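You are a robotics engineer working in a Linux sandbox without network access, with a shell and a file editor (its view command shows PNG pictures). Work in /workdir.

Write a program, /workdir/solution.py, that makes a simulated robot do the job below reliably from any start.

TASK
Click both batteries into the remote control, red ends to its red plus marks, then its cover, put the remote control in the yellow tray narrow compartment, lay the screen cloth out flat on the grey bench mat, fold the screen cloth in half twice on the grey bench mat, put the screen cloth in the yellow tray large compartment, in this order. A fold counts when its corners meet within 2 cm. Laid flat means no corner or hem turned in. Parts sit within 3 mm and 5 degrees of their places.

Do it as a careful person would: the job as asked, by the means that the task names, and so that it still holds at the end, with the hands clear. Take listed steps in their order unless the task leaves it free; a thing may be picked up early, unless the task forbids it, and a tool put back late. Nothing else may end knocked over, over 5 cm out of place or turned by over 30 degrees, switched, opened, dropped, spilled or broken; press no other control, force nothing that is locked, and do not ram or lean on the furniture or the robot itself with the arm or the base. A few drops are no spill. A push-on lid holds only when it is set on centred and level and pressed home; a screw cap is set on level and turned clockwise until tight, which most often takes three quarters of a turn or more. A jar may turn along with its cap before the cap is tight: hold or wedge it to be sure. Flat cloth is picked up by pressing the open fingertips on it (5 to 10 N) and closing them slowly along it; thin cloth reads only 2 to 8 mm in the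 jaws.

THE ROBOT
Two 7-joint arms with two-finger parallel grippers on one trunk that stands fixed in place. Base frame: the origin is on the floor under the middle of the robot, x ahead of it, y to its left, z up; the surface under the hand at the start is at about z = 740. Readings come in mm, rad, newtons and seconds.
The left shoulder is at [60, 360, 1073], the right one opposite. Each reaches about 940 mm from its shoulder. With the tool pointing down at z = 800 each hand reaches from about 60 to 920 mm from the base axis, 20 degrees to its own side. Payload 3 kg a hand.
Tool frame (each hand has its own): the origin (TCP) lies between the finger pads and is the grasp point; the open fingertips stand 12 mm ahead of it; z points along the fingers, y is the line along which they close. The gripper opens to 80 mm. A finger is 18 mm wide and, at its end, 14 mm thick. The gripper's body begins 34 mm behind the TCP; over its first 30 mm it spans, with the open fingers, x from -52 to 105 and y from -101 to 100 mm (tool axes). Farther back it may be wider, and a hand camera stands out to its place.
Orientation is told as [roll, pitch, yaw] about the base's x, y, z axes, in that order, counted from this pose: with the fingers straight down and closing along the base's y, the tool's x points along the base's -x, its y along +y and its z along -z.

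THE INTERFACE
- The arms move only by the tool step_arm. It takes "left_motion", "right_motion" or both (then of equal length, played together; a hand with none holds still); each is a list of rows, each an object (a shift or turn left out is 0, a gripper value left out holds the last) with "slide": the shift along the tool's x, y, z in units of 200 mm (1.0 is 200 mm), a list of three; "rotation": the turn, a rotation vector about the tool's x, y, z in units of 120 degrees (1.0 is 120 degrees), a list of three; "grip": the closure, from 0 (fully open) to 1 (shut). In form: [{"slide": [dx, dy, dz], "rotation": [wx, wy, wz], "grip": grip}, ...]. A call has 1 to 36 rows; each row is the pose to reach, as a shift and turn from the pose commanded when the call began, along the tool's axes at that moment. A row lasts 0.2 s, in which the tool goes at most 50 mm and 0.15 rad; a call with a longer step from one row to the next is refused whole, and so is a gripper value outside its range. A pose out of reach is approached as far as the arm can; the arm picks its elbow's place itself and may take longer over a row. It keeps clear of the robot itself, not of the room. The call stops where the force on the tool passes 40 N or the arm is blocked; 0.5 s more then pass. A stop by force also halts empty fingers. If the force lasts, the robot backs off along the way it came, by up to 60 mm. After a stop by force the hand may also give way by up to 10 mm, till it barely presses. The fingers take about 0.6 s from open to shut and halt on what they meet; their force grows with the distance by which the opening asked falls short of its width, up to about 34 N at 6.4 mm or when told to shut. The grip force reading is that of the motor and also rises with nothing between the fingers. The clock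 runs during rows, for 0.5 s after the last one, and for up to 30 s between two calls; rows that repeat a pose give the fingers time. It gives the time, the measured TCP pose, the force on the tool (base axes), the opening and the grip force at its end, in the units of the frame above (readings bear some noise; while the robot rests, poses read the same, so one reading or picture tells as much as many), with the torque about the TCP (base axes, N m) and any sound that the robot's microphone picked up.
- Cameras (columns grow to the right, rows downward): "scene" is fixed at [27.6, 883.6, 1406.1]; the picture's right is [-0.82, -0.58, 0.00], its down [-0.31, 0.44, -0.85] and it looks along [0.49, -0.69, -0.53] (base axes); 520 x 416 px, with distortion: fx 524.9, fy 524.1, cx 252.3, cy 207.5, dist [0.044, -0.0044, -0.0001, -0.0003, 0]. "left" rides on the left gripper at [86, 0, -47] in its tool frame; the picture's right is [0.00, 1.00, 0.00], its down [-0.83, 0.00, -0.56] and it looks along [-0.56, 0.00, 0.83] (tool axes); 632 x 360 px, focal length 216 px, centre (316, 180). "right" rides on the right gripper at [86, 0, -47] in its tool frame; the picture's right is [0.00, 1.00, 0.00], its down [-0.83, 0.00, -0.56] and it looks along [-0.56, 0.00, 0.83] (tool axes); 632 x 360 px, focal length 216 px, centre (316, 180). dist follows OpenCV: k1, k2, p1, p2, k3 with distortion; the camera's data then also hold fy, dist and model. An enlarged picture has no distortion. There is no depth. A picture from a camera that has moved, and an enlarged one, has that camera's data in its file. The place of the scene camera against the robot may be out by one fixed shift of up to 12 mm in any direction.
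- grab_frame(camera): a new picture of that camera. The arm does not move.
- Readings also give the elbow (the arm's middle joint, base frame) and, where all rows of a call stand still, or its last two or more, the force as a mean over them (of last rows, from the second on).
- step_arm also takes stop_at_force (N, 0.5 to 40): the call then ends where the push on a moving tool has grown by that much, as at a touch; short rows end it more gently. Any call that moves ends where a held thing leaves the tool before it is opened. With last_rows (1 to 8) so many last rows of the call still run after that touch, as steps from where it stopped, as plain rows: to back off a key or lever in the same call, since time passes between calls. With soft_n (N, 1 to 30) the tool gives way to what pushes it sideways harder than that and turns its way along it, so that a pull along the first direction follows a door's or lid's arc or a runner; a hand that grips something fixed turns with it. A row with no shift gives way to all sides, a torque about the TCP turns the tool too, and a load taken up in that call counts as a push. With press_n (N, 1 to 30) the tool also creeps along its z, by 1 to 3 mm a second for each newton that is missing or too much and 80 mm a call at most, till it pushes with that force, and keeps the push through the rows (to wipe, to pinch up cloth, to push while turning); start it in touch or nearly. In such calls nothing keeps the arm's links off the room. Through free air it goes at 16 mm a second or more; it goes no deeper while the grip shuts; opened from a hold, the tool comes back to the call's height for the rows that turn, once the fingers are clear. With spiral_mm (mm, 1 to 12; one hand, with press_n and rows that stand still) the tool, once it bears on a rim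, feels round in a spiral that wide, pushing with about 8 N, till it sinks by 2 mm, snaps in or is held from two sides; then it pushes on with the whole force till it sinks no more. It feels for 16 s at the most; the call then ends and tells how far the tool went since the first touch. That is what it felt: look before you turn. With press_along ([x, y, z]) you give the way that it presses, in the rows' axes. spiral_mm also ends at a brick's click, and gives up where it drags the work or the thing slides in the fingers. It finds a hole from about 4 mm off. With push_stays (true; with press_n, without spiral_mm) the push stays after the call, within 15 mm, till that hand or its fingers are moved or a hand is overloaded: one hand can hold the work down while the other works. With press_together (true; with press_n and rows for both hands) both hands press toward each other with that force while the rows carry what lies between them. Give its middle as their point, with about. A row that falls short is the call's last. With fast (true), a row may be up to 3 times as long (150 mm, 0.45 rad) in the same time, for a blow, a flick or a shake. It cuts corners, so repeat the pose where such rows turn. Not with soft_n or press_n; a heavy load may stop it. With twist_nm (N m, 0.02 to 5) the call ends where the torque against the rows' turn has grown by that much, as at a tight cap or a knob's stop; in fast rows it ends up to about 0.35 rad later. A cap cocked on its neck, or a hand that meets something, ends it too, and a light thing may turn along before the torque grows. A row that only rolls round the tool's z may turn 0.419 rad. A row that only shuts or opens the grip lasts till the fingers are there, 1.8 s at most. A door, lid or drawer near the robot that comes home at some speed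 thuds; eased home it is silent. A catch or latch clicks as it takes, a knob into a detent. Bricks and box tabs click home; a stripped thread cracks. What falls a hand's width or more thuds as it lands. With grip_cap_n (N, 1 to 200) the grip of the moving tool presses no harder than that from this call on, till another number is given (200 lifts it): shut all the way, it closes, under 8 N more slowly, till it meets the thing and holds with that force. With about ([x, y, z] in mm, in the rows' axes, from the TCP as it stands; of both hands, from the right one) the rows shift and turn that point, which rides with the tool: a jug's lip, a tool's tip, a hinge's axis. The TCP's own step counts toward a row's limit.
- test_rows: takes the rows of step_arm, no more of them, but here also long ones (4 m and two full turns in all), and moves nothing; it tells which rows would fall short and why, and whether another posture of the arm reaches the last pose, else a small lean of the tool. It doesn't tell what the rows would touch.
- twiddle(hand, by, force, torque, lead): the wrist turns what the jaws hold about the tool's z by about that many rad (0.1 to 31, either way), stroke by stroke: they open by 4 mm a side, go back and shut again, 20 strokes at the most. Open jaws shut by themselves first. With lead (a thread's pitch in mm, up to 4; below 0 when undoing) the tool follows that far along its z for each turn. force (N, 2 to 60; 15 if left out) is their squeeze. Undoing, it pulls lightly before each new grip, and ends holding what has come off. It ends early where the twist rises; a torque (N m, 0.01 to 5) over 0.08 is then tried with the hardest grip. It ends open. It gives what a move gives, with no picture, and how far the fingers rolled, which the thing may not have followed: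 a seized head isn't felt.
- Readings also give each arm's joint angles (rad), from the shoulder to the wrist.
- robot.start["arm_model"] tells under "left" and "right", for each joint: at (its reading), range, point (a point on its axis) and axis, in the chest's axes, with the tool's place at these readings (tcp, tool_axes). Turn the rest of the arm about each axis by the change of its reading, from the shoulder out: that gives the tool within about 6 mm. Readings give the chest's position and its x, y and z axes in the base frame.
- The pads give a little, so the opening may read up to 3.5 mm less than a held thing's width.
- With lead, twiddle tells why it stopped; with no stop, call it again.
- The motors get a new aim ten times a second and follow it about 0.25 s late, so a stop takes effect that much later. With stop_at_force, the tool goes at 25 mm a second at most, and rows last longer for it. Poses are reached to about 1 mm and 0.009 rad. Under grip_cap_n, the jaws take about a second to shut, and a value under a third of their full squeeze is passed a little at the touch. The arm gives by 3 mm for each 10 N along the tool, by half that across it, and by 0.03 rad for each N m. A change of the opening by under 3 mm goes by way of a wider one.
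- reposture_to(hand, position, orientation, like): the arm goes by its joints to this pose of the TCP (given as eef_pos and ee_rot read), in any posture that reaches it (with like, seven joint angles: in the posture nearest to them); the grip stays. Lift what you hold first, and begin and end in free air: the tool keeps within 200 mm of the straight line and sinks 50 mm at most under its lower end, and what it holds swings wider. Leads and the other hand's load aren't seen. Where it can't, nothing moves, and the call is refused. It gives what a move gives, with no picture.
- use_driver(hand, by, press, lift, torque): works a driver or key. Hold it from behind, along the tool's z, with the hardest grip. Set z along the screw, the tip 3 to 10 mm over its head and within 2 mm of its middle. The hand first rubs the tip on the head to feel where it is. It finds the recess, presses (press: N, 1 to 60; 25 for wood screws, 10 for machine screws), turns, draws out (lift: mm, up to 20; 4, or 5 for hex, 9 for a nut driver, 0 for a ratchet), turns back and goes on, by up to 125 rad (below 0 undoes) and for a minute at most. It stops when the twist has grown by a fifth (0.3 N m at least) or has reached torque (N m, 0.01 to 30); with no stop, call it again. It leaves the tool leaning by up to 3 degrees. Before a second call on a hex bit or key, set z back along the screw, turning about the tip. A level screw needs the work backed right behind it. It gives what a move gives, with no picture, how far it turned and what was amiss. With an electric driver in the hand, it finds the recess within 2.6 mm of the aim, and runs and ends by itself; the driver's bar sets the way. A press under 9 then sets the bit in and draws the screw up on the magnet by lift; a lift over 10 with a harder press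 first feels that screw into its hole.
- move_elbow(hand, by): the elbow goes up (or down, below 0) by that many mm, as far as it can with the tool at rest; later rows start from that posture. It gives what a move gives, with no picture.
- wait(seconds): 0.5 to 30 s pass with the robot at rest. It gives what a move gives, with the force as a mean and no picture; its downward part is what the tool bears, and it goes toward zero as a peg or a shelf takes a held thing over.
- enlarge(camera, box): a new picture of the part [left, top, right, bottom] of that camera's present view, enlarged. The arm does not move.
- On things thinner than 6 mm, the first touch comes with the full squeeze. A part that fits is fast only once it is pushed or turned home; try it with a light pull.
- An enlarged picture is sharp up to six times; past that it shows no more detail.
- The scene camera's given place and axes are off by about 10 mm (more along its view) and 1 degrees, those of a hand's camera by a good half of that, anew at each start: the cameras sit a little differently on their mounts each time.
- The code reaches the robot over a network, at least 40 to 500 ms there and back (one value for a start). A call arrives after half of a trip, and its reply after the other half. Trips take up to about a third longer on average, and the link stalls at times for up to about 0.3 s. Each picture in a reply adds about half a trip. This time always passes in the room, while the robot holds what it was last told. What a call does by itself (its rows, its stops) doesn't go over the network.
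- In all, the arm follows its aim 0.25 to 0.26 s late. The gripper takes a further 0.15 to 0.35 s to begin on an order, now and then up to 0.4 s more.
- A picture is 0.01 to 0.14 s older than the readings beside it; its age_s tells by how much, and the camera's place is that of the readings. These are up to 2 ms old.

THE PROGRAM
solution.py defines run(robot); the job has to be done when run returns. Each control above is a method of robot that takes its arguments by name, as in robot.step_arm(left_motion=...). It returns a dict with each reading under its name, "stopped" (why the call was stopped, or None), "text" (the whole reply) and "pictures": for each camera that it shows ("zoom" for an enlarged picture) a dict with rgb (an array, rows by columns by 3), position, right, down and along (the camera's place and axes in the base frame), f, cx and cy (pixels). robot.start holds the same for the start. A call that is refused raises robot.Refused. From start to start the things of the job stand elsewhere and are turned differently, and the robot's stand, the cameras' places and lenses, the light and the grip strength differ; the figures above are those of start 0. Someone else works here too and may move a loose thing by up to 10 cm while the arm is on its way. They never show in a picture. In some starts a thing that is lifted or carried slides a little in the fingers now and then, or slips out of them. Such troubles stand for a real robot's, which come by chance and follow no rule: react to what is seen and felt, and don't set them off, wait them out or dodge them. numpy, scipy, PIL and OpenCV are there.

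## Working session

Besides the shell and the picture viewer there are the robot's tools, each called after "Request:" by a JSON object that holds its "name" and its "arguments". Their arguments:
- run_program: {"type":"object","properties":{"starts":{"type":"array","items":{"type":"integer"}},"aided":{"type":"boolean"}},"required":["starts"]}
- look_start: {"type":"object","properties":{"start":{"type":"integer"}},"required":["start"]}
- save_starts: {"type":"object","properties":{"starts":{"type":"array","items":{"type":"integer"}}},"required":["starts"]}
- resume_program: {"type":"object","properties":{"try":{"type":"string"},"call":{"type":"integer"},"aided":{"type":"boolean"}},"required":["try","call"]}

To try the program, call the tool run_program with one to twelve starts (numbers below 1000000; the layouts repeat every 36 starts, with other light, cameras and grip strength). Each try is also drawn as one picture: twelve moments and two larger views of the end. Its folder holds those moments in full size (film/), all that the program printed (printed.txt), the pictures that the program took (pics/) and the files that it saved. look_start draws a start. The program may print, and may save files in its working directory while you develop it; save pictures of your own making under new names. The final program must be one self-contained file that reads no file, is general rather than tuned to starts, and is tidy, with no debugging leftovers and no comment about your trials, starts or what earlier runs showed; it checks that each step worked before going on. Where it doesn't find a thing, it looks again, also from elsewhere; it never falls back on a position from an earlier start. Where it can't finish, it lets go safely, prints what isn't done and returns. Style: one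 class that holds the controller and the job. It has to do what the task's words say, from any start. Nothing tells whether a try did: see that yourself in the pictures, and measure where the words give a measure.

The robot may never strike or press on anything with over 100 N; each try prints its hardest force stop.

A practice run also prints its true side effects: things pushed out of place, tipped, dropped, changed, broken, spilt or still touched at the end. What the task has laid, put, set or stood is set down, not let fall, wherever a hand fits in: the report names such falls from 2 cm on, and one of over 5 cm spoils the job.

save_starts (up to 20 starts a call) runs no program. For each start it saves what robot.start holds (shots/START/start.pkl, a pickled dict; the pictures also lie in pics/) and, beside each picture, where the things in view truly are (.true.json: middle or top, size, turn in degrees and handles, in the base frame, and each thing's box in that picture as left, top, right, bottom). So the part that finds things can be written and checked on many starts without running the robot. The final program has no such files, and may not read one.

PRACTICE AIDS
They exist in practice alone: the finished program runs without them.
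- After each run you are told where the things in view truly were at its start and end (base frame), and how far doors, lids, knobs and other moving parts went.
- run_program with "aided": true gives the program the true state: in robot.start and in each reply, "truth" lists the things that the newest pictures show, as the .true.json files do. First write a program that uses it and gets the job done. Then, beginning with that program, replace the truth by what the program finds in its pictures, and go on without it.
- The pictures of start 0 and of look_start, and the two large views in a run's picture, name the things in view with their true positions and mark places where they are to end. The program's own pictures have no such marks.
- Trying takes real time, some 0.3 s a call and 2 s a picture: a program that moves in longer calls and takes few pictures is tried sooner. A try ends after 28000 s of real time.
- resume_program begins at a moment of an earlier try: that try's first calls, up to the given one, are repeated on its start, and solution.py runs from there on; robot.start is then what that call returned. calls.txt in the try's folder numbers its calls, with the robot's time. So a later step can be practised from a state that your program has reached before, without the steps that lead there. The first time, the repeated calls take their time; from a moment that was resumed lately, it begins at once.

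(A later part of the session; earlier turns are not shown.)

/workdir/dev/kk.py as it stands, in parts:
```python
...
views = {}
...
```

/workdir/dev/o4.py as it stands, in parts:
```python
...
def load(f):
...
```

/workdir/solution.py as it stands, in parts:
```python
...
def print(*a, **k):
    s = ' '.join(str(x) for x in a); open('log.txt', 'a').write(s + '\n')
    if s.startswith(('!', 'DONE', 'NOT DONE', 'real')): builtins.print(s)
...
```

```bash
cd /workdir && cat src/c_see.py
```

```text
    def sample(self, view, image, xy, z):
        """The image's values at these places on the level plane at height z; nan outside the view."""
        xy = np.asarray(xy, float)
        pixels = self.project(view, np.concatenate([xy, np.full(xy.shape[:-1] + (1,), z)], -1))
        return map_coordinates(np.float32(image), np.moveaxis(pixels[..., ::-1], -1, 0), order=1, cval=np.nan)

    def patches(self, view, mask, z, least):
        """The mask's whole patches of at least that area, as boxes on the level plane at height z, largest first."""
        contours, family = cv2.findContours(np.uint8(mask), cv2.RETR_CCOMP, cv2.CHAIN_APPROX_NONE)
        outlines = [np.float32(self.locate(view, contour[:, 0], z)) for index, contour in enumerate(contours)
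                    if family[0, index, 3] < 0 and len(contour) > 12
                    and ((contour > 0) & (contour < np.array(mask.shape[::-1]) - 1)).all()]
        boxes = [box_round(outline) for outline in outlines if cv2.contourArea(outline) > least]
        return sorted(boxes, key=lambda patch: -patch.area)

    def snap(self, layers, guess, size, z, rounds):
        """Shifts and turns a rectangle to where the (view, image) layers rise most on the way out across its sides.

        Each round gives a step in mm, how many steps it shifts, and how many it turns.
        """
        points, normals = rim_of(size, size.sum() / 60)
        centre, yaw = guess.centre, guess.yaw
        for step, shifts, turns in rounds:
            centres = centre + grid(shifts * step, shifts * step, step).reshape(-1, 1, 2)
            yaws = yaw + np.arange(-turns, turns + 1) * step / np.linalg.norm(size / 2)
            rims = [points + way * (0.7 * step + 0.3) * normals for way in (1, -1)]
            rises = np.array([[np.subtract(*(self.sample(view, image, centres + turn(rim, angle), z) for rim in rims))
                               for angle in yaws] for view, image in layers])
            scores = np.clip(np.nan_to_num(rises), -0.1, 0.25).max(0).mean(-1)
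            best = np.unravel_index(scores.argmax(), scores.shape)
            centre, yaw = centres[best[1], 0], yaws[best[0]]
        return SimpleNamespace(centre=centre, yaw=yaw, size=size, z=z, score=scores.max())

    def at_height(self, view, thing, z, new_z):
        """Moves a thing that was taken to lie at height z to the height where it really lies."""
        place = self.camera(view)[0]
        thing.centre = place[:2] + (thing.centre - place[:2]) * (place[2] - new_z) / (place[2] - z)
        thing.z = new_z
        return thing

    def height_by_size(self, view, z, ratio):
        """The height of a thing that looks `ratio` times its size when taken to lie at height z."""
        camera_z = self.camera(view)[0][2]
        return camera_z - (camera_z - z) / ratio

    @staticmethod
    def floor_at(height, floors):
        """The floor that is at about this height, else the height itself."""
        nearest = min(floors, key=lambda floor: abs(floor - height))
        return nearest if height < nearest + 4.5 else min(height, TABLE + 45)

    def spot(self, view, colour, z):
        """Roughly where the largest patch of that colour lies, though it may be partly hidden."""
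        count, _, stats, middles = cv2.connectedComponentsWithStats(np.uint8(coloured(view, colour)))
        if count < 2 or stats[1:, cv2.CC_STAT_AREA].max() < 2500:
            return None
        return box(self.locate(view, middles[1 + stats[1:, cv2.CC_STAT_AREA].argmax()], z), 0.0, z)

    def find_remote(self, view):
        """The remote control, by its label and its two red plus marks. Its yaw points from the bay to the label."""
        top = BOARD_TOP + REMOTE_SIZE[2]
        model = LABEL_PLACE - PLUS_PLACES.mean(0)
        for level in (1.05, 0.85, 1.3):
            for label in self.patches(view, view.tones.brightness > level, top, 600):
                if np.abs(label.size - LABEL_SIZE).max() > 6:
                    continue
                for yaw in (label.yaw, label.yaw + np.pi):
                    areas = [label.centre + turn(grid(9, 8, 0.4) + plus - LABEL_PLACE, yaw) for plus in PLUS_PLACES]
                    reds = [np.nan_to_num(self.sample(view, view.tones.redness, area, top)) for area in areas]
                    if not 0.015 < min(red.mean() for red in reds) <= max(red.mean() for red in reds) < 0.35:
                        continue
                    marks = np.mean([np.average(area, (0, 1), np.dstack([red, red])) for area, red in zip(areas, reds)], 0)
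                    height = self.height_by_size(view, top, np.linalg.norm(label.centre - marks) / np.linalg.norm(model))
                    remote = SimpleNamespace(centre=marks, yaw=angle_of(label.centre - marks) - angle_of(model), view=view)
                    remote.floor = self.floor_at(height - REMOTE_SIZE[2], (TABLE, TRAY_FLOOR, BOARD_TOP))
                    self.at_height(view, remote, top, remote.floor + REMOTE_SIZE[2])
                    remote.centre = remote.centre - turn(PLUS_PLACES.mean(0), remote.yaw)
                    remote.dbg = height
                    return remote
        return None

    def find_batteries(self, view, z=BOARD_TOP + BATTERY_RADIUS):
        """The batteries in view, taken to lie at height z. Their yaws point to their red ends."""
        blue, red = coloured(view, "blue"), coloured(view, "red")
        ends = self.patches(view, red, z, 90)
        found = []
        for battery in self.patches(view, cv2.morphologyEx(np.uint8(blue | red), cv2.MORPH_CLOSE, np.ones((3, 3))), z, 450):
            offsets = [turn(end.centre - battery.centre, -battery.yaw) for end in ends]
            offsets = [offset[0] for offset in offsets if np.abs(np.abs(offset) - [17, 0]).max() < 5]
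            if np.abs(battery.size - BATTERY_SIZE).max() < 10 and len(offsets) == 1:
                battery.yaw += np.pi * (offsets[0] < 0)
                battery.centre = battery.centre + 0.7 * heading(battery.yaw)
                battery.z = z
                found.append(battery)
        return found

    def find_loose_battery(self, view):
        """Of the batteries that lie in no slot, the one nearest to where the last was."""
        seated = self.remote.floor + SEATED
        loose = [battery for battery in self.find_batteries(view, seated) if self.slot_of(battery) is None]
        for battery in loose:
            height = self.height_by_size(view, seated, battery.size[0] / BATTERY_SIZE[0]) - BATTERY_RADIUS
            self.at_height(view, battery, seated, self.floor_at(height, (TABLE, BOARD_TOP)) + BATTERY_RADIUS)
        return min(loose, key=lambda battery: np.linalg.norm(battery.centre - self.battery.centre), default=None)

    def find_cover(self, view):
        for level in (0.65, 0.75, 0.55, 0.9, 0.45):
            for cover in self.patches(view, view.tones.brightness < level, BOARD_TOP + COVER_SIZE[2], 2200):
                if np.abs(cover.size - COVER_SIZE[:2] - 2).max() < 9 and cover.area > 0.88 * cover.size.prod():
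                    z = (BOARD_TOP if self.board and gap_to(self.board, cover.centre) < 0 else TABLE) + COVER_SIZE[2]
                    self.at_height(view, cover, BOARD_TOP + COVER_SIZE[2], z)
                    return self.snap([(view, view.tones.brightness)], cover, COVER_SIZE[:2], z, [(1.2, 4, 2), (0.2, 5, 4)])
        return None

    def find_board(self, view, guess):
        board = self.snap([(view, -view.tones.brightness)], guess, BOARD_SIZE, BOARD_TOP, [(6, 20, 10), (2, 3, 3), (0.7, 3, 3)])
        print('  board', board.centre.round(1), np.degrees(board.yaw).round(1), round(board.score, 2))
        return board if board.score > 0.05 else None

    def find_mat(self, views):
        """The grey mat lies square to the robot, between paler or coloured surfaces."""
        layers = [(view, view.tones.brightness + view.tones.saturation) for view in views]
        mat = self.snap(layers, box([500, 100], 0, TABLE), MAT_SIZE, TABLE, [(5, 36, 0), (2.5, 3, 0)])
        print('  mat', mat.centre.round(1), round(mat.score, 2))
        return mat if mat.score > 0.07 else None

    def find_cloth(self, view):
        """The largest orange patch on the mat."""
        for patch in self.patches(view, coloured(view, "orange"), TABLE + 2, 9000):
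            if gap_to(self.mat, patch.centre) < 0:
                patch.z, patch.view = TABLE + 2, view
                return patch
        return None

    def find_tray(self, view):
        """The tray, if all of it is in view. Its yaw points to the narrow compartment."""
        for patch in self.patches(view, coloured(view, "yellow"), TRAY_RIM, 0.7 * TRAY_SIZE.prod()):
            if np.abs(patch.size - TRAY_SIZE).max() < 12:
                across = grid(12, 80, 1.0) + [DIVIDER, 0]
                yaws = (patch.yaw, patch.yaw + np.pi)
                profiles = [np.nanmedian(self.sample(view, view.tones.brightness, patch.centre + turn(across, yaw),
                                                     TRAY_RIM - 5), 0) for yaw in yaws]
                patch.yaw, patch.z = yaws[np.argmax(np.ptp(profiles, axis=1))], TRAY_RIM
                return patch
        return None

    def view_of(self, hand, target, distance, reach, yaw=None):
        """A view from straight above, with the target a little beyond the middle and so clear of the fingers."""
        facing = self.arm_heading(hand, target)
        if self.reach_margin(hand, target) < 90 and np.linalg.norm(target[:2] - SHOULDER[hand][:2]) < 500:
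            facing += 2 * YAW_MIDDLE[hand]
        yaw = facing if yaw is None else wrap(yaw, facing, np.pi)
        beside = np.r_[heading(yaw) * max(0, reach - 0.33 * distance), 0]
        self.travel({hand: self.viewpoint(target + beside, distance, yaw)})
        return self.picture(hand, target, reach)

    def seek(self, name, finder, distance=165, reach=55):
        """Looks at a thing from close by. Where it is not at its last place, searches for it from higher up."""
        guess = getattr(self, name)
        places = [guess.centre + offset for offset in ([0, 0], [0, 170], [0, -170], [-90, 60], [90, -60], [0, 380])]
        for _ in range(12):
            target = np.r_[guess.centre, guess.z]
            found = finder(self.view_of(self.hand_for(target), target, distance, reach, guess.yaw + np.pi / 2))
            if found and np.linalg.norm(found.centre - guess.centre) < 0.08 * distance:
                setattr(self, name, found)
                return found
            while not found and places:
                target = np.r_[np.clip(places.pop(0), [340, -450], [660, 550]), guess.z]
                found = finder(self.view_of(self.hand_for(target), target, max(distance, 320), reach + 130))
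            if not found:
                break
            guess = found
        raise Unfinished(f"the {name} is not to be found")
```

```bash
cd /workdir && cat src/d_remote.py
```

```text
    # ---- getting ready ----

    def calibrate(self, hand, target):
        """Finds how the hand's camera sits on its mount, from five views of a thing that shows detail."""
        facing = self.arm_heading(hand, target)
        for swing in (0.9, 0.6):
            views = []
            for yaw, pitch, distance, shift in ((0, NADIR, 260, (0, 0)), (swing, NADIR, 200, (0, 60)), (0, 0.15, 190, (0, 0)),
                                                (-swing, NADIR, 200, (0, -60)), (0, NADIR, 190, (60, 0))):
                middle = target + np.r_[turn(shift, facing + yaw), 0]
                self.travel({hand: self.viewpoint(middle, distance, facing + yaw, pitch)})
                views.append(self.picture(hand, target, 95))
            lens = self.fit_lens(views)
            print('  lens', hand, lens if lens is None else lens.round(1), getattr(self, 'debug', 0))
            if lens is not None:
                self.lens[hand] = lens
                return

    def survey(self):
        """Finds all the things of the job roughly, and calibrates both cameras on them."""
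        for x, shift in ((520, 0), (600, 30), (540, -110), (430, 110)):
            targets = {"left": np.array([x, 280 + shift, TABLE]), "right": np.array([x, -200 + shift, TABLE])}
            self.travel({hand: self.viewpoint(target, 370, 0) for hand, target in targets.items()})
            left, right = self.picture("left"), self.picture("right")
            near = self.picture("right", targets["right"], 210)
            self.mat = self.find_mat([left, right])
            self.tray = self.find_tray(left) or self.spot(left, "yellow", TRAY_RIM)
            self.cloth = self.mat and (self.find_cloth(left) or self.find_cloth(right))
            self.battery = next(iter(self.find_batteries(near)), None)
            self.board = self.battery and self.find_board(near, self.battery)
            if self.mat and self.tray and self.cloth and self.board:
                break
        else:
            raise Unfinished("the things of the job are not all to be found")
        self.calibrate("left", np.r_[self.cloth.centre, TABLE + 15])
        self.see_tray()
        self.calibrate("right", np.r_[self.board.centre, TABLE + 15])
        self.mat = self.find_mat([left, right]) or self.mat
        self.board = self.find_board(near, self.board) or self.board
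        self.remote = self.find_remote(near) or self.board
        self.cover = self.find_cover(near) or self.board

    def free_place(self, size, near, yaws, hands):
        """A place on the mat, close to `near` and within the hands' reach, with room for a thing of that size."""
        places = (self.mat.centre + grid(220, 440, 10)).reshape(-1, 2)
        reach = np.array([min(self.reach_margin(hand, place) for hand in hands) for place in places])
        scores = []
        for yaw in yaws:
            points = places[:, None] + turn(rim_of(size, 20)[0], yaw)
            room = np.min([gap_to(thing, points) for thing in (self.board, self.tray, self.cloth)]
                          + [30 - gap_to(self.mat, points)], 0).min(1)
            scores.append(np.minimum(np.minimum(room, reach), 20) - 0.02 * np.linalg.norm(places - near, axis=1))
        best = np.unravel_index(np.argmax(scores), np.shape(scores))
        return box(places[best[1]], yaws[best[0]], TABLE)

    # ---- handling rigid things ----

    def ways_to_carry(self, thing, goal):
        """Each hand's ways to take the thing to the goal, as (margin in mm, hand, half turn of the grip), best first."""
        ways = [(min(self.reach_margin(hand, [thing.centre, goal.centre]), 30 + 5 * (hand == "right"),
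                     *(200 * self.wrist_margin(hand, end.centre, end.yaw + flip) - 20 for end in (thing, goal))), hand, flip)
                for hand in HANDS for flip in (0, np.pi)]
        return sorted(ways, reverse=True)

    def tool_at(self, hand, thing, z, flip=0.0):
        return pose(thing.centre, z, self.wrist_yaw(hand, thing.centre, thing.yaw + flip))

    def grasp(self, hand, tool, width):
        """Closes the jaws at the pose. Tells whether they hold something of that width; if not, they let go."""
        self.travel({hand: raised(tool, 30)}, opening=width + 14, height=805)
        self.move({hand: tool}, step=10, stop_at_force=8)
        if np.abs(self.aim[hand] - tool)[:3].max() < 4:
            self.jaws([hand], [0, 0])
            if self.holds(hand, width):
                return True
        print('  no grasp', (self.aim[hand] - tool).round(1), self.opening(hand), extra(self.reading))
        self.let_go(hand, width + 14)
        return False

    def holds(self, hand, width):
        return -4 < self.opening(hand) - width < 2.5

    def carry(self, hand, tool, height, width):
        """Takes what the hand holds slowly to over the pose, at that height. Tells whether it is still held."""
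        over = np.r_[tool[:2], height, tool[3:]]
        reached = self.move({hand: [np.r_[self.aim[hand][:2], height, self.aim[hand][3:]], over]}, step=16)
        if not reached: print('  carry', (self.aim[hand] - over).round(2), self.opening(hand), extra(self.reading))
        return reached and self.holds(hand, width)

    def lower(self, hand, tool, start, beyond, force=5):
        """Lowers what the hand holds until it touches, and gives how far over the pose that was."""
        self.move({hand: raised(tool, start)}, step=10, stop_at_force=12)
        self.move({hand: raised(tool, -beyond)}, step=2.5, stop_at_force=force)
        print('  lower', (self.measured(hand) - tool)[:3].round(1), self.opening(hand), self.heard[-12:])
        return self.measured(hand)[2] - tool[2]

    def let_go(self, hand, opening):
        self.jaws([hand], [opening] * 2)
        self.move({hand: raised(self.aim[hand], 30)}, step=15)

    def set_down(self, hand, tool, height, width):
        if self.carry(hand, tool, height, width) or self.holds(hand, width):
            self.lower(hand, np.r_[self.aim[hand][:2], tool[2], self.aim[hand][3:]], 12, 14)
        self.let_go(hand, width + 6)

    def true_up(self, hand, tool):
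        """The pose, corrected for how far the hand stands off its aim as its camera's data tell."""
        return tool - np.r_[(self.picture(hand).tool - self.aim[hand])[:2], 0, 0, 0, 0]

    def press(self, xy, top, yaw, force):
        """Presses a part down with the shut fingertips, and gives how far over `top` it then stands."""
        hand = max(HANDS, key=lambda hand: min(self.reach_margin(hand, xy), 5 * (hand == "right")))
        tool = pose(xy, top + TIP, self.wrist_yaw(hand, xy, yaw, np.pi))
        self.travel({hand: raised(tool, 18)}, opening=0, height=805)
        self.move({hand: raised(tool, -0.35 * force)}, step=2.5, stop_at_force=force)
        over = self.measured(hand)[2] - tool[2]
        print('  press', round(over, 1), self.reading[hand + '_wrist_force'], self.heard[-12:])
        self.move({hand: raised(self.aim[hand], 25)})
        return over

    # ---- the remote control ----

    def see_remote(self):
        return self.seek("remote", self.find_remote, reach=72)

    def on_remote(self, local):
        return box(self.remote.centre + turn(local, self.remote.yaw), self.remote.yaw, self.remote.floor)

    def slot_of(self, battery):
        """The slot in which the battery lies with its red end to the plus mark, if any."""
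        for index, slot in enumerate(SLOTS):
            offset = turn(battery.centre - self.on_remote(slot).centre, -self.remote.yaw)
            if (np.abs(offset) < [4.5, 2.5]).all() and abs(wrap(battery.yaw - self.remote.yaw)) < 0.12:
                return index
        return None

    def insert_battery(self, slot, tilt):
        """Lays a loose battery in the slot, with the hand tilted away from the other slot by that angle."""
        battery = self.seek("battery", self.find_loose_battery)
        goal = self.on_remote(slot)
        width, depth = 2 * BATTERY_RADIUS, 8.5 if tilt else 7.5
        height = max(goal.z + REMOTE_SIZE[2], battery.z) + depth + 13
        margin, hand, flip = self.ways_to_carry(battery, goal)[0]
        direct = margin > -15
        if not direct:
            hands = [max(HANDS, key=lambda hand: self.reach_margin(hand, end.centre)) for end in (battery, goal)]
            goal = self.free_place(np.array([60.0, 60.0]), battery.centre, [goal.yaw + np.pi / 2], hands)
            margin, hand, flip = self.ways_to_carry(battery, goal)[0]
        print(' battery', battery.centre.round(), battery.z, hand, round(margin), direct)
        grip = self.tool_at(hand, battery, battery.z + depth, flip)
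        if not self.grasp(hand, grip, width):
            return
        if not direct:
            self.battery = goal
            return self.set_down(hand, self.tool_at(hand, goal, goal.z + BATTERY_RADIUS + depth, flip), height, width)
        tool = self.tool_at(hand, goal, goal.z + SEATED + 4.5, flip)
        tool[3] = -tilt * np.sign(slot[1]) * np.cos(flip)
        tool[:3] -= axes_of(tool)[:, 2] * depth
        if self.carry(hand, tool, height, width) and -2.5 < self.lower(hand, self.true_up(hand, tool), 12, 5) < 9:
            return self.let_go(hand, width + 6)
        self.set_down(hand, grip, height, width)

    def fit_batteries(self):
        pressed = set()
        for _ in range(16):
            remote = self.see_remote()
            filled = {self.slot_of(battery) for battery in self.find_batteries(remote.view, remote.floor + SEATED)} - {None}
            pressed &= filled
            if len(pressed) == len(SLOTS):
                return
            if filled - pressed:
                index = min(filled - pressed)
                top = remote.floor + SEATED + BATTERY_RADIUS
                if self.press(self.on_remote(SLOTS[index]).centre, top, remote.yaw, 20) < 1.2:
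                    pressed.add(index)
            else:
                outward = [np.linalg.norm(self.on_remote(slot * [1, 11]).centre - self.cloth.centre) for slot in SLOTS]
                index = min({0, 1} - filled, key=outward.__getitem__)
                self.insert_battery(SLOTS[index], 0.35 * len(filled))
        raise Unfinished("the batteries do not click in")

    def fit_cover(self):
        width = COVER_SIZE[1]
        for _ in range(7):
            cover = self.seek("cover", self.find_cover)
            remote = self.see_remote()
            goal = self.on_remote(BAY)
            cover.yaw = wrap(cover.yaw, goal.yaw, np.pi)
            _, hand, flip = self.ways_to_carry(cover, goal)[0]
            grip = self.tool_at(hand, cover, cover.z - 1, flip)
            if not self.grasp(hand, grip, width):
                continue
            tool = self.tool_at(hand, goal, remote.z - 1, flip)
            if self.carry(hand, tool, tool[2] + 25, width):
                tool = self.true_up(hand, tool)
                for nudge in ([0, 0], [-1.2, 0], [-0.4, 1.0], [-0.4, -1.0], [1.0, 0]):
                    over = self.lower(hand, tool + np.r_[turn(nudge, goal.yaw), 0, 0, 0, 0], 23, 6, force=7)
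                    if over < 7 or not self.holds(hand, width):
                        break
                    self.move({hand: raised(self.aim[hand], 4)})
                if -3 < over < 7:
                    self.let_go(hand, width + 12)
                    self.see_remote()
                    if abs(self.press(self.on_remote(BAY).centre, remote.z, remote.yaw, 25)) < 1.8:
                        return
                    continue
            self.set_down(hand, grip, tool[2] + 25, width)
        raise Unfinished("the cover does not click on")

    def see_tray(self):
        return self.seek("tray", self.find_tray, distance=400, reach=170)

    def in_tray(self, along):
        return box(self.tray.centre + along * heading(self.tray.yaw), self.tray.yaw + np.pi / 2, TRAY_FLOOR)

    def move_remote(self, goal):
        """Sets the remote control down at the goal, either way round, or as far on the way as one hand can."""
        remote, width = self.remote, REMOTE_SIZE[1]
        goals = [box(goal.centre, goal.yaw + end, goal.z) for end in (0, np.pi)]
        (margin, hand, flip), goal = max(((self.ways_to_carry(remote, goal)[0], goal) for goal in goals), key=lambda way: way[0][0])
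        if margin < -15:
            goal = self.free_place(REMOTE_SIZE[:2] + [0, 50], goal.centre, [0, np.pi / 4, np.pi / 2, -np.pi / 4], HANDS)
            goals = [box(goal.centre, goal.yaw + end, goal.z) for end in (0, np.pi)]
            (margin, hand, flip), goal = max(((self.ways_to_carry(remote, goal)[0], goal) for goal in goals), key=lambda way: way[0][0])
        print(' remote', remote.centre.round(), remote.floor, goal.centre.round(), hand, round(margin))
        rise = REMOTE_SIZE[2] - 3
        if self.grasp(hand, self.tool_at(hand, remote, remote.floor + rise, flip), width):
            self.set_down(hand, self.tool_at(hand, goal, goal.z + rise, flip), TABLE + 54 + rise, width)
            self.remote = box(self.aim[hand], goal.yaw, goal.z + REMOTE_SIZE[2])

    def stow_remote(self):
        for _ in range(8):
            self.see_tray()
            remote, goal = self.see_remote(), self.in_tray(NARROW)
            offset = turn(remote.centre - goal.centre, -goal.yaw)
            print('  offset', offset.round(1), remote.dbg)
            if (np.abs(offset) < 20).all() and abs(wrap(remote.yaw - goal.yaw, 0, np.pi)) < 0.2 and remote.floor < TRAY_FLOOR + 6:
                return
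            self.move_remote(goal)
        raise Unfinished("the remote control does not go into the tray")
```

```bash
cd /workdir && for f in dev/build.sh dev/k1.py dev/kk.py dev/cx.py dev/rec.py dev/t6.py dev/tile.py; do echo "--- $f"; cat $f; done
```

```text
--- dev/build.sh
#!/bin/bash
# build.sh tN : experiment build; all prints go to log.txt, only lines starting with '!' are printed
cd /workdir; { cat src/*.py dev/rec.py dev/cx.py; cat <<'P'
import builtins, os
def print(*a, **k):
    s = ' '.join(str(x) for x in a); open('log.txt', 'a').write(s + '\n')
    if s.startswith(('!', 'DONE', 'NOT DONE', 'real')): builtins.print(s)
N = int(os.getcwd().split('start')[-1].split('/')[0]) if 'start' in os.getcwd() else 0
P
for f in "$@"; do cat dev/$f.py; done; } > solution.py; python3 -m py_compile solution.py
--- dev/k1.py
L0 = [(175, 930, 30), (175, 900, 30), (115, 865, 20), (0, 762, 20)]
V = dict(flat=0.93, slack=15, lay1=L0, lay2=L0, bias1=-8, inset=18, W1=50, F1=11, F2=10, F3=8, step=8, bias2=5, spine=12, W2=56, stretch1=1, stretch2=1,
         W3=64, out=8, lift=812, rise=0, carry='scoop', in3=5)
V.update([{}, dict(spine=4, carry='along'), dict(spine=22, W3=80), dict(W2=76, carry='along', in3=12), dict(spine=4, W2=76, F2=7, W3=80), dict(stretch2=1.05, carry='along', W3=76)][N // 36 % 6])
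--- dev/kk.py
def gaps(j, tag):
    K = np.array(j.robot.truth['screen cloth'][0]['own_corners'])[:, :2]; yaw = wrap(j.cloth.yaw, 0, np.pi / 2)
    L = turn(K - K[0], -yaw - (tag == 'tray') * np.pi / 2).round().astype(int); f = lambda d: '(%d %d)' % tuple(d)
    if tag == 'strip': print('!', tag, 'bottom-top near', f(L[3]), 'far', f(L[2] - L[1]), 'size', j.cloth.size.round())
    elif tag != 'flat': print('!', tag, *map(f, L[1:]), 'max', round(max(np.linalg.norm(a - b) for a in K for b in K)), 'size', j.cloth.size.round())
    views[tag] = (j.cloth, K, j.lens)
views = {}
def peek(j, k, tag, way, middle):
    f = lambda L: ' '.join('(%d %d)' % tuple(d) for d in np.round(L))
    if tag == 'before': j.K0 = np.array(j.robot.truth['screen cloth'][0]['own_corners'])[:, :2]; return
    if k == '1' and tag not in ('pinched', 'low') or tag in (900, 865): return
    if tag == 'low': views[k + 'low'] = [j.picture(h) for h in HANDS]
    elif tag == 'pinched': eye(j)
    else: scene(j, np.r_[middle, 830 if tag == 930 else 770], 170)
    K = np.array(j.robot.truth['screen cloth'][0]['own_corners'])[:, :2]
    if k == '3': print('  c', tag, f(turn(K[1:] - K[0], -angle_of(way))), j.opening('left'))
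    elif tag in ('pinched', 'low'): print('  f' + k, tag, ((K - j.K0) @ way).round(), [j.opening(h) for h in HANDS], [j.reading[h + '_wrist_force'] for h in HANDS])
    else: print('  f' + k, tag, [j.opening(h) for h in HANDS])
def run(robot):
    t0 = time.time(); robot = Rec(robot); j = Job(robot)
    try:
        j.survey(); room, site = j.cloth_site(j.board); print(' site', round(room), site.centre.round(), round(np.degrees(site.yaw)))
        c = j.lay_flat(site); gaps(j, 'flat')
        j.first_fold(c); c = j.see_cloth(); gaps(j, 'strip')
        j.second_fold(c); c = j.see_cloth(140); gaps(j, 'quarter')
        j.stow_cloth(c); j.cloth = j.in_tray(LARGE); c = j.see_cloth(140); gaps(j, 'tray'); print('DONE', turn(c.centre - j.in_tray(LARGE).centre, -j.tray.yaw).round(), round(time.time() - t0))
    except Unfinished as e: print('NOT DONE', e)
    pickle.dump(views, open('views.pkl', 'wb'))
--- dev/cx.py

def cloth_truth(j, tag=''):
    c = j.robot.truth['screen cloth'][0]; K = np.array(c['own_corners'])
    gap = max(np.linalg.norm(a - b) for a in K for b in K)
    print('!', tag, 'gap %.0f' % gap, K.astype(int).tolist(), 'top', c['top_z'], 'open', c['lies_open'])
    return K
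def scene(j, centre, half=220):
    if not hasattr(j, 'sc'): j.sc = j.robot.grab_frame(camera='scene')['pictures']['scene']
    p = j.sc; q = np.array([p['right'], p['down'], p['along']]) @ (np.array(centre) - p['position'])
    u = q[:2] / q[2] * p['f'] + [p['cx'], p['cy']]; w = half / q[2] * p['f']
    j.robot.enlarge(camera='scene', box=[int(max(0, u[0] - w)), int(max(0, u[1] - w * .8)), int(min(520, u[0] + w)), int(min(416, u[1] + w * .8))])
def eye(j, h='left'): j.robot.enlarge(camera=h, box=[176, 190, 456, 348])
def show(j, h, tag=''):
    r = j.reading; print('!', tag, h[0], r[h + '_eef_pos'], r[h + '_ee_rot'], 'F', r[h + '_wrist_force'], 'M', r[h + '_moment'], 'open', r[h + '_opening'], r[h + '_grip_force'], extra(r))
def resumed(robot):
    robot = Rec(robot)
    if 'left_eef_pos' not in robot.start: robot.start = robot.wait(seconds=0.5)
    return Job(robot)
def variant(tag):
    for k in range(99):
        try: os.mkdir(f'/workdir/var/{tag}_{k}'); return k
        except FileExistsError: pass
def scoop_pose(inner, yaw, side, W, h):
    roll = side * np.arcsin(h / (max(W, 30) + 14)); t = pose(inner, 0, yaw, 0, roll); A = axes_of(t)
    t[:2] -= (A @ [0, side * W / 2, TIP])[:2]
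    t[2] = TABLE + 0.2 - (A @ [0, -side * (W / 2 + 14), TIP])[2]
    return t
--- dev/rec.py

import pickle, time
class Rec:
    def __init__(s, robot): s._r = robot; s.start = robot.start; s.Refused = robot.Refused; s.log = [('start', {}, robot.start)]; s.truth = {}; s.note(robot.start)
    def note(s, r):
        for n in {t['name'] for t in r.get('truth', [])}: s.truth[n] = [t for t in r['truth'] if t['name'] == n]
    def __getattr__(s, n):
        f = getattr(s._r, n)
        def g(**kw):
            t = time.time(); r = f(**kw); r['real'] = time.time() - t; s.log.append((n, kw, r)); s.note(r); return r
        return g
    def dump(s): pickle.dump(s.log, open('log.pkl', 'wb'))
def extra(r):
    return [l[:160] for l in r['text'].split('\n') if not any(l.startswith(k) for k in ('left_', 'right_', 'chest', 'time_s', 'right joints', 'left joints'))]
--- dev/t6.py
def run(robot):
    t0 = time.time(); robot = Rec(robot); j = Job(robot)
    try:
        j.survey(); j.fit_batteries(); j.fit_cover(); j.stow_remote(); print('DONE')
    except Unfinished as e: print('NOT DONE', e)
    print('real', round(time.time() - t0))
--- dev/tile.py
import cv2,glob,numpy as np,sys,os
# tile.py run pattern cols [scale] [from] [to]
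run=sorted(glob.glob('/workdir/runs/%s*'%sys.argv[1]))[-1] if sys.argv[1]!='last' else sorted(glob.glob('/workdir/runs/*'))[-1]
f=sorted(glob.glob(run+'/'+sys.argv[2])); cols=int(sys.argv[3]); sc=float(sys.argv[4]) if len(sys.argv)>4 else 1
if len(sys.argv)>5: f=f[int(sys.argv[5]):int(sys.argv[6]) if len(sys.argv)>6 else None]
print(run,[os.path.basename(x) for x in f])
im=[cv2.imread(x) for x in f]
H=max(i.shape[0] for i in im); W=max(i.shape[1] for i in im)
out=[]
for i,x in zip(im,f):
    o=np.zeros((H,W,3),np.uint8); o[:i.shape[0],:i.shape[1]]=i
    o=cv2.resize(o,None,fx=sc,fy=sc,interpolation=cv2.INTER_AREA if sc<1 else cv2.INTER_CUBIC)
    cv2.putText(o,os.path.basename(x)[:-4],(3,14),0,0.5,(0,255,255),1); out.append(o)
while len(out)%cols: out.append(out[0]*0)
cv2.imwrite('/workdir/v/a.png',np.vstack([np.hstack(out[i:i+cols]) for i in range(0,len(out),cols)]))
```

```bash
cd /workdir && for d in runs/051_*; do echo "== $d"; grep -v -E "lens|board|mat|flat|rise" $d/log.txt | cut -c1-170; done | head -150; ls runs/051_start664/pics; python3 -c "
import json;print(json.load(open('shots/6/'+[f for f in __import__('os').listdir('shots/6') if f.endswith('true.json')][0])) if 0 else '')"; ls shots/6 shots/6/pics 2>/dev/null
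```

```text
== runs/051_start664
 site 28 [495. 110.] -12
  pinch 2.9/8 2.8/6
  pinch 2.6/11 2.2/11
  pinch 2.7/13 1.9/16
  f1 pinched [ 54.  15. -22. -14.] [2.7, 1.9] [[-1.7, 0.5, 11.2], [-0.9, -0.9, 12.0]]
  f1 low [ 48.  17. -28. -14.] [2.7, 2.1] [[0.1, -0.3, -0.8], [0.1, 0.8, 0.0]]
  laid [2.7, 2.1] []
! strip bottom-top near (29 -11) far (32 0) size [330. 163.]
  margin 33.0 middle width 174.3
  pinch 8.2/23 3.0/8
  pinch 8.2/23 2.7/10
  pinch 8.2/23 2.6/12
  f2 pinched [ 23. -17. -17.  24.] [8.2, 2.6] [[-1.3, -0.8, 10.3], [-1.5, 0.0, 10.1]]
  f2 low [ 30. -29. -28.  28.] [3.4, 2.6] [[-0.1, -2.4, -0.6], [1.6, 1.7, 0.0]]
  f2 930 [3.4, 2.6]
  f2 762 [4.0, 2.7]
  laid [4.0, 2.7] []
! quarter (74 -2) (16 -7) (39 -46) max 74 size [180. 174.]
  pinch 3.8/26
  c pinched (66 4) (7 -1) (31 -40) 3.8
  c turned (53 -15) (4 3) (13 -44) 3.7
  c rim (49 7) (-2 6) (13 -32) 3.7
  c laid (54 8) (-2 8) (21 -31) 3.7
! tray (53 9) (-2 8) (22 -31) max 55 size [192. 171.]
DONE [-5. -3.] 633
== runs/051_start673
 site 27 [495.  85.] 6
  pinch 3.0/13 2.9/3
  pinch 2.9/13 2.6/8
  pinch 2.4/30 2.3/30
  f1 pinched [ 25.  22. -17. -17.] [2.4, 2.3] [[0.2, -0.4, 11.1], [1.2, 1.4, 4.6]]
  f1 low [ 28.  30. -17. -17.] [2.4, 2.3] [[0.2, -0.4, -0.1], [-0.2, 0.4, 0.5]]
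  laid [2.4, 2.3] []
! strip bottom-top near (8 -28) far (6 -33) size [319. 172.]
  margin 44.5 middle width 176.3
  pinch 8.3/19 2.6/6
  pinch 8.4/20 2.7/12
  pinch 8.4/19 2.3/15
  f2 pinched [ 20. -16. -18.  23.] [8.4, 2.3] [[0.7, 0.3, 7.0], [-2.4, -0.5, 12.1]]
  f2 low [ 22. -22. -22.  26.] [4.3, 2.3] [[-0.3, -0.3, 0.1], [0.2, 0.7, 0.4]]
  f2 930 [4.3, 2.3]
  f2 762 [4.2, 2.3]
  laid [4.2, 2.3] []
! quarter (55 4) (29 -25) (22 -36) max 55 size [177. 174.]
  pinch 5.8/20
  c pinched (47 11) (20 -19) (14 -30) 5.8
  c turned (43 -6) (5 -18) (-5 -25) 5.2
  c rim (26 17) (3 -6) (-2 -17) 5.2
  c laid (44 8) (1 -6) (-3 -18) 5.2
! tray (46 8) (2 -5) (-3 -17) max 55 size [180. 167.]
DONE [-7. -9.] 598
== runs/051_start711
 site 27 [520.  80.] 2
  pinch 2.6/27 2.5/26
  f1 pinched [ 25.  15. -21. -20.] [2.6, 2.5] [[-2.7, 0.6, 9.5], [-0.7, -1.6, 12.3]]
  f1 low [ 30.  14. -28. -18.] [2.6, 2.5] [[-0.6, 0.3, -0.4], [-0.6, 0.5, -0.2]]
  laid [2.6, 2.5] []
! strip bottom-top near (22 -26) far (21 1) size [322. 167.]
  margin 25.0 middle width 170.6
  pinch 7.0/26 2.4/26
  f2 pinched [ 24. -17. -18.  25.] [7.0, 2.4] [[-1.1, 0.7, 9.1], [-2.8, 0.7, 10.3]]
  f2 low [ 33. -22. -19.  27.] [2.0, 2.4] [[0.0, -2.8, 0.1], [-0.8, 3.0, 0.0]]
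  f2 930 [2.0, 2.4]
  f2 762 [2.0, 2.6]
  laid [2.0, 2.6] []
! quarter (71 -16) (31 -35) (28 -47) max 72 size [181. 170.]
  pinch 3.9/27
  c pinched (65 -10) (27 -28) (29 -42) 3.9
  c turned (69 -32) (19 -28) (19 -42) 3.4
  c rim (66 2) (12 -9) (14 -22) 3.4
  c laid (64 6) (6 -3) (8 -16) 3.4
! tray (65 3) (6 -4) (8 -17) max 65 size [173. 171.]
DONE [-12.  -3.] 535
== runs/051_start715
 site 26 [480. -20.] 20
  pinch 2.4/26 12.5/2 stops so far: 3, the hardest at 40 N stopped in row 1 (right hand): the force on the tool passed its limit at 40 N (the readings are from after the 
  pinch 2.4/26 2.5/10 stops so far: 4, the hardest at 40 N stopped in row 1 (right hand): the force on the tool passed its limit at 40 N (the readings are from after the 
  pinch 2.4/26 2.9/10 stops so far: 5, the hardest at 40 N stopped in row 1 (right hand): the force on the tool passed its limit at 40 N (the readings are from after the 
  f1 pinched [ 10.  24. -14. -23.] [2.4, 2.9] [[0.7, 0.7, 1.0], [0.7, 0.7, 2.1]]
  f1 low [ 14.  33. -12. -33.] [2.4, 2.9] [[0.0, -0.1, -0.4], [0.0, 0.8, -0.5]]
  laid [2.6, 3.0] ['stops so far: 5, the hardest at 40 N']
! strip bottom-top near (-8 8) far (-7 -32) size [315. 163.]
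  margin 26.5 middle width 165.0
  pinch 4.0/6 2.9/12 stops so far: 5, the hardest at 40 N
  pinch 2.4/26 2.4/26 stops so far: 5, the hardest at 40 N
  f2 pinched [ 20. -12. -11.  28.] [2.4, 2.4] [[1.4, 1.9, 11.7], [0.5, 0.3, 9.7]]
  f2 low [ 27. -16. -15.  34.] [2.4, 2.6] [[-0.2, -0.8, 0.0], [0.2, 0.8, 0.5]]
  f2 930 [2.4, 2.6]
  f2 762 [2.5, 2.6]
  laid [2.5, 2.6] ['stops so far: 5, the hardest at 40 N']
! quarter (-11 60) (-8 26) (-10 4) max 61 size [185. 158.]
  pinch 8.3/7 stops so far: 5, the hardest at 40 N
  pinch 4.7/9 stops so far: 5, the hardest at 40 N
  pinch 3.6/26 stops so far: 5, the hardest at 40 N
  c pinched (-24 66) (-22 30) (-20 10) 3.6
  c turned (-6 61) (-17 32) (-19 12) 3.6
  c rim (-15 49) (-32 33) (-30 13) 3.6
  c laid (-12 51) (-32 42) (-30 20) 3.6
! tray (-15 50) (-34 38) (-30 16) max 52 size [175. 167.]
DONE [-9.  5.] 650
== runs/051_start723
 site 28 [525.  90.] 0
  pinch 2.5/11 3.1/10
  pinch 2.8/14 2.9/13
  pinch 2.7/16 2.5/15
  f1 pinched [ 26.  20. -17. -18.] [2.7, 2.5] [[-0.5, -0.6, 11.0], [-1.5, -0.5, 10.9]]
  f1 low [ 30.  30. -17. -18.] [2.9, 2.5] [[0.5, 0.6, -0.3], [-1.1, 0.1, -0.5]]
  laid [3.0, 2.5] []
! strip bottom-top near (5 -23) far (5 -34) size [320. 172.]
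  margin 41.5 middle width 174.8
  pinch 4.1/12 2.7/11
  pinch 4.5/10 2.5/6
  pinch 4.7/8 2.6/7
  f2 pinched [ 18. -22. -25.  19.] [4.7, 2.6] [[-0.2, -0.7, 8.8], [-0.6, 0.4, 9.6]]
  f2 low [ 23. -29. -33.  22.] [4.5, 2.5] [[-0.2, -0.1, -0.2], [0.2, -0.4, -1.0]]
  f2 930 [4.5, 2.5]
  f2 762 [4.0, 2.6]
  laid [4.0, 2.6] []
! quarter (63 -6) (42 -47) (9 -34) max 63 size [177. 177.]
  pinch 8.6/15
  pinch 8.4/12
  pinch 8.3/11
  c pinched (58 -4) (37 -43) (5 -31) 8.3
  c turned (43 -26) (7 -48) (-13 -24) 6.5
  c rim (45 7) (30 -27) (1 -23) 6.4
  c laid (44 2) (26 -30) (-1 -23) 6.4
! tray (43 -1) (24 -33) (-3 -23) max 51 size [183. 168.]
DONE [-2. -8.] 743
== runs/051_start726
 site 26 [470. 120.] -14
  pinch 2.6/26 2.6/26
  f1 pinched [ 26.  13. -20. -16.] [2.6, 2.6] [[-3.3, 2.5, 13.0], [-0.5, -3.9, 11.2]]
  f1 low [ 31.  13. -26. -17.] [2.6, 2.5] [[-0.8, -0.9, -0.2], [0.5, -0.4, -0.3]]
  laid [2.6, 2.6] []
! strip bottom-top near (21 -26) far (18 -1) size [324. 168.]
  margin 24.0 middle width 170.5
  pinch 11.5/25 2.3/26
  f2 pinched [ 21. -23. -24.  20.] [11.5, 2.3] [[-0.3, 1.5, 9.6], [3.3, -0.1, 7.9]]
  f2 low [ 26. -35. -36.  18.] [11.2, 2.3] [[0.0, -0.2, 0.3], [1.0, 0.4, 0.1]]
  f2 930 [11.2, 2.3]
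  f2 762 [11.2, 2.3]
  laid [11.2, 2.3] []
! quarter (38 -3) (36 -37) (4 -23) max 52 size [173. 179.]
  pinch 5.1/26
  c pinched (20 4) (23 -30) (-4 -17) 5.1
  c turned (23 4) (18 -32) (-6 -14) 4.7
  c rim (19 9) (23 -23) (-1 -15) 4.7
  c laid (18 9) (21 -23) (-2 -14) 4.7
! tray (19 8) (20 -26) (-2 -15) max 33 size [185. 159.]
000_left.json
000_left.png
000_right.json
000_right.png
000_scene.json
000_scene.png
002_left.json
002_left.png
003_right.json
003_right.png
004_zoom.json
004_zoom.png
008_zoom.json
008_zoom.png
010_zoom.json
010_zoom.png
013_zoom.json
013_zoom.png
015_zoom.json
015_zoom.png
018_zoom.json
018_zoom.png
020_zoom.json
020_zoom.png
024_zoom.json
024_zoom.png
026_zoom.json
026_zoom.png
029_zoom.json
029_zoom.png
031_zoom.json
031_zoom.png
034_zoom.json
034_zoom.png
038_zoom.json
038_zoom.png
053_zoom.json
053_zoom.png
068_zoom.json
068_zoom.png
084_zoom.json
084_zoom.png
086_left.json
086_left.png
087_right.json
087_right.png
099_zoom.json
099_zoom.png
100_zoom.json
100_zoom.png
115_zoom.json
115_zoom.png
118_left.json
118_left.png
119_right.json
119_right.png
122_scene.json
122_scene.png
123_zoom.json
123_zoom.png
127_zoom.json
127_zoom.png
134_zoom.json
134_zoom.png
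143_zoom.json
143_zoom.png
147_zoom.json
147_zoom.png
150_zoom.json
150_zoom.png
152_zoom.json
152_zoom.png
159_zoom.json
159_zoom.png

shots/6:
pics
start.pkl

shots/6/pics:
000_left.json
000_left.png
000_left.true.json
000_right.json
000_right.png
000_right.true.json
000_scene.json
000_scene.png
000_scene.true.json
```

```bash
cd /workdir && python3 -c "
import json
d=json.load(open('shots/6/pics/000_scene.true.json'))
for t in (d if isinstance(d,list) else d.get('things',d)):
    if 'cloth' in str(t.get('name','')): print(t)
"
cat dev/ld.py; python3 - <<'E'
import pickle,numpy as np,cv2
ims=[]
for n in (711,673):
    v=pickle.load(open(f'/workdir/runs/051_start{n}/views.pkl','rb'))
    for k in ('1low','2low'):
        ims.append(np.hstack([x.rgb[...,::-1] for x in v[k]]))
cv2.imwrite('/workdir/v/a.png',np.vstack(ims[:3]))
E
```

```text
{'name': 'screen cloth', 'centre': [483.0, 176.0, 753.0], 'corners': [[377.0, 276.0, 742.0], [363.0, 74.0, 741.0], [574.0, 70.0, 741.0], [595.0, 266.0, 743.0]], 'top_z': 788.0, 'own_corners': [[363.0, 74.0, 741.0], [574.0, 70.0, 741.0], [595.0, 266.0, 743.0], [377.0, 276.0, 742.0]], 'lies_open': 0.43, 'box': [203, 179, 343, 277]}
import sys, pickle, glob, numpy as np, cv2
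src=''.join(open(f).read() for f in sorted(glob.glob('/workdir/src/*.py')))
exec(src.split('\ndef run(robot)')[0])
def mk():
    st=pickle.load(open('/workdir/shots/0/start.pkl','rb'))
    return Job(SimpleNamespace(start=st))
def sheet(ims,cols,scale=1,name='/workdir/v/a.png'):
    ims=[cv2.resize(np.dstack([i]*3) if i.ndim==2 else i,None,fx=scale,fy=scale,interpolation=cv2.INTER_AREA) for i in ims]
    h=max(i.shape[0] for i in ims); w=max(i.shape[1] for i in ims); rows=-(-len(ims)//cols)
    S=np.zeros((rows*h,cols*w,3),np.uint8)
    for k,i in enumerate(ims): S[k//cols*h:k//cols*h+i.shape[0],k%cols*w:k%cols*w+i.shape[1]]=i
    cv2.imwrite(name,S[:,:,::-1])
import json
def view_from(png, hand):
    d=json.load(open(png[:-3]+'json')); v=SimpleNamespace(hand=hand)
    axes=np.array([d['right'],d['down'],d['along']]).T@CAMERA_AXES.T
    v.tool=np.r_[np.array(d['position'])-axes@CAMERA_PLACE,Rotation.from_matrix(axes@TOOL_DOWN).as_euler('xyz')]
    v.rgb=cv2.imread(png)[:,:,::-1].copy(); v.focal=d['f']; v.centre=np.array([d['cx'],d['cy']])-.5; v.tones=tones_of(v.rgb); return v
```

View /workdir/v/a.png

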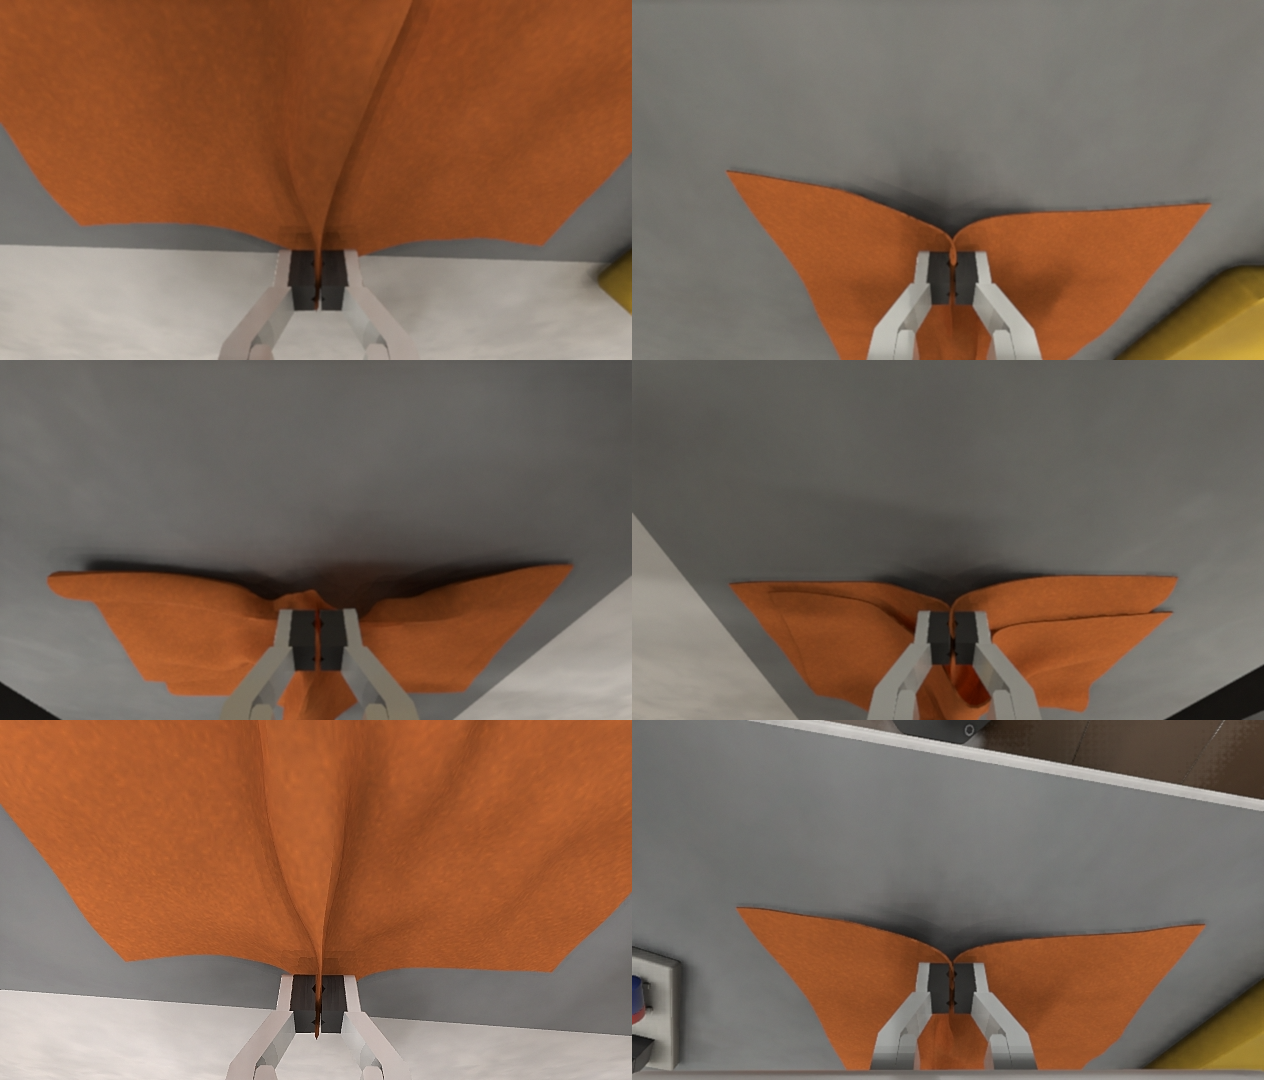

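```bash
cd /workdir && sed -n 60,90p runs/051_start715/calls.txt | cut -c1-260; ls runs/051_start715 runs/051_start715/film; cat runs/051_start715/printed.txt | tail -5
```

```text
60 98.0 s step_arm
61 98.9 s step_arm
62 102.5 s step_arm
63 103.3 s step_arm
64 106.7 s step_arm
65 107.9 s step_arm
66 107.9 s enlarge
67 110.8 s step_arm
68 111.7 s step_arm
69 112.9 s step_arm
70 114.7 s step_arm
71 116.1 s step_arm
72 117.5 s step_arm
73 118.6 s step_arm
74 120.5 s step_arm
75 121.7 s step_arm
76 123.2 s step_arm
77 123.3 s enlarge
78 124.5 s step_arm
79 124.6 s grab_frame
80 124.8 s grab_frame
81 126.0 s step_arm
82 127.6 s step_arm
83 128.4 s step_arm
84 129.8 s step_arm
85 132.0 s step_arm
86 133.4 s step_arm
87 134.5 s step_arm
88 137.5 s step_arm
89 139.3 s step_arm
90 139.4 s enlarge
runs/051_start715:
calls.txt
film
film.png
log.txt
pics
printed.txt
solution.py
views.pkl

runs/051_start715/film:
00_0s.png
01_19s.png
02_39s.png
03_53s.png
04_72s.png
05_91s.png
06_108s.png
07_128s.png
08_158s.png
09_177s.png
10_210s.png
11_240s.png
! strip bottom-top near (-8 8) far (-7 -32) size [315. 163.]
! quarter (-11 60) (-8 26) (-10 4) max 61 size [185. 158.]
! tray (-15 50) (-34 38) (-30 16) max 52 size [175. 167.]
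DONE [-9.  5.] 650
```

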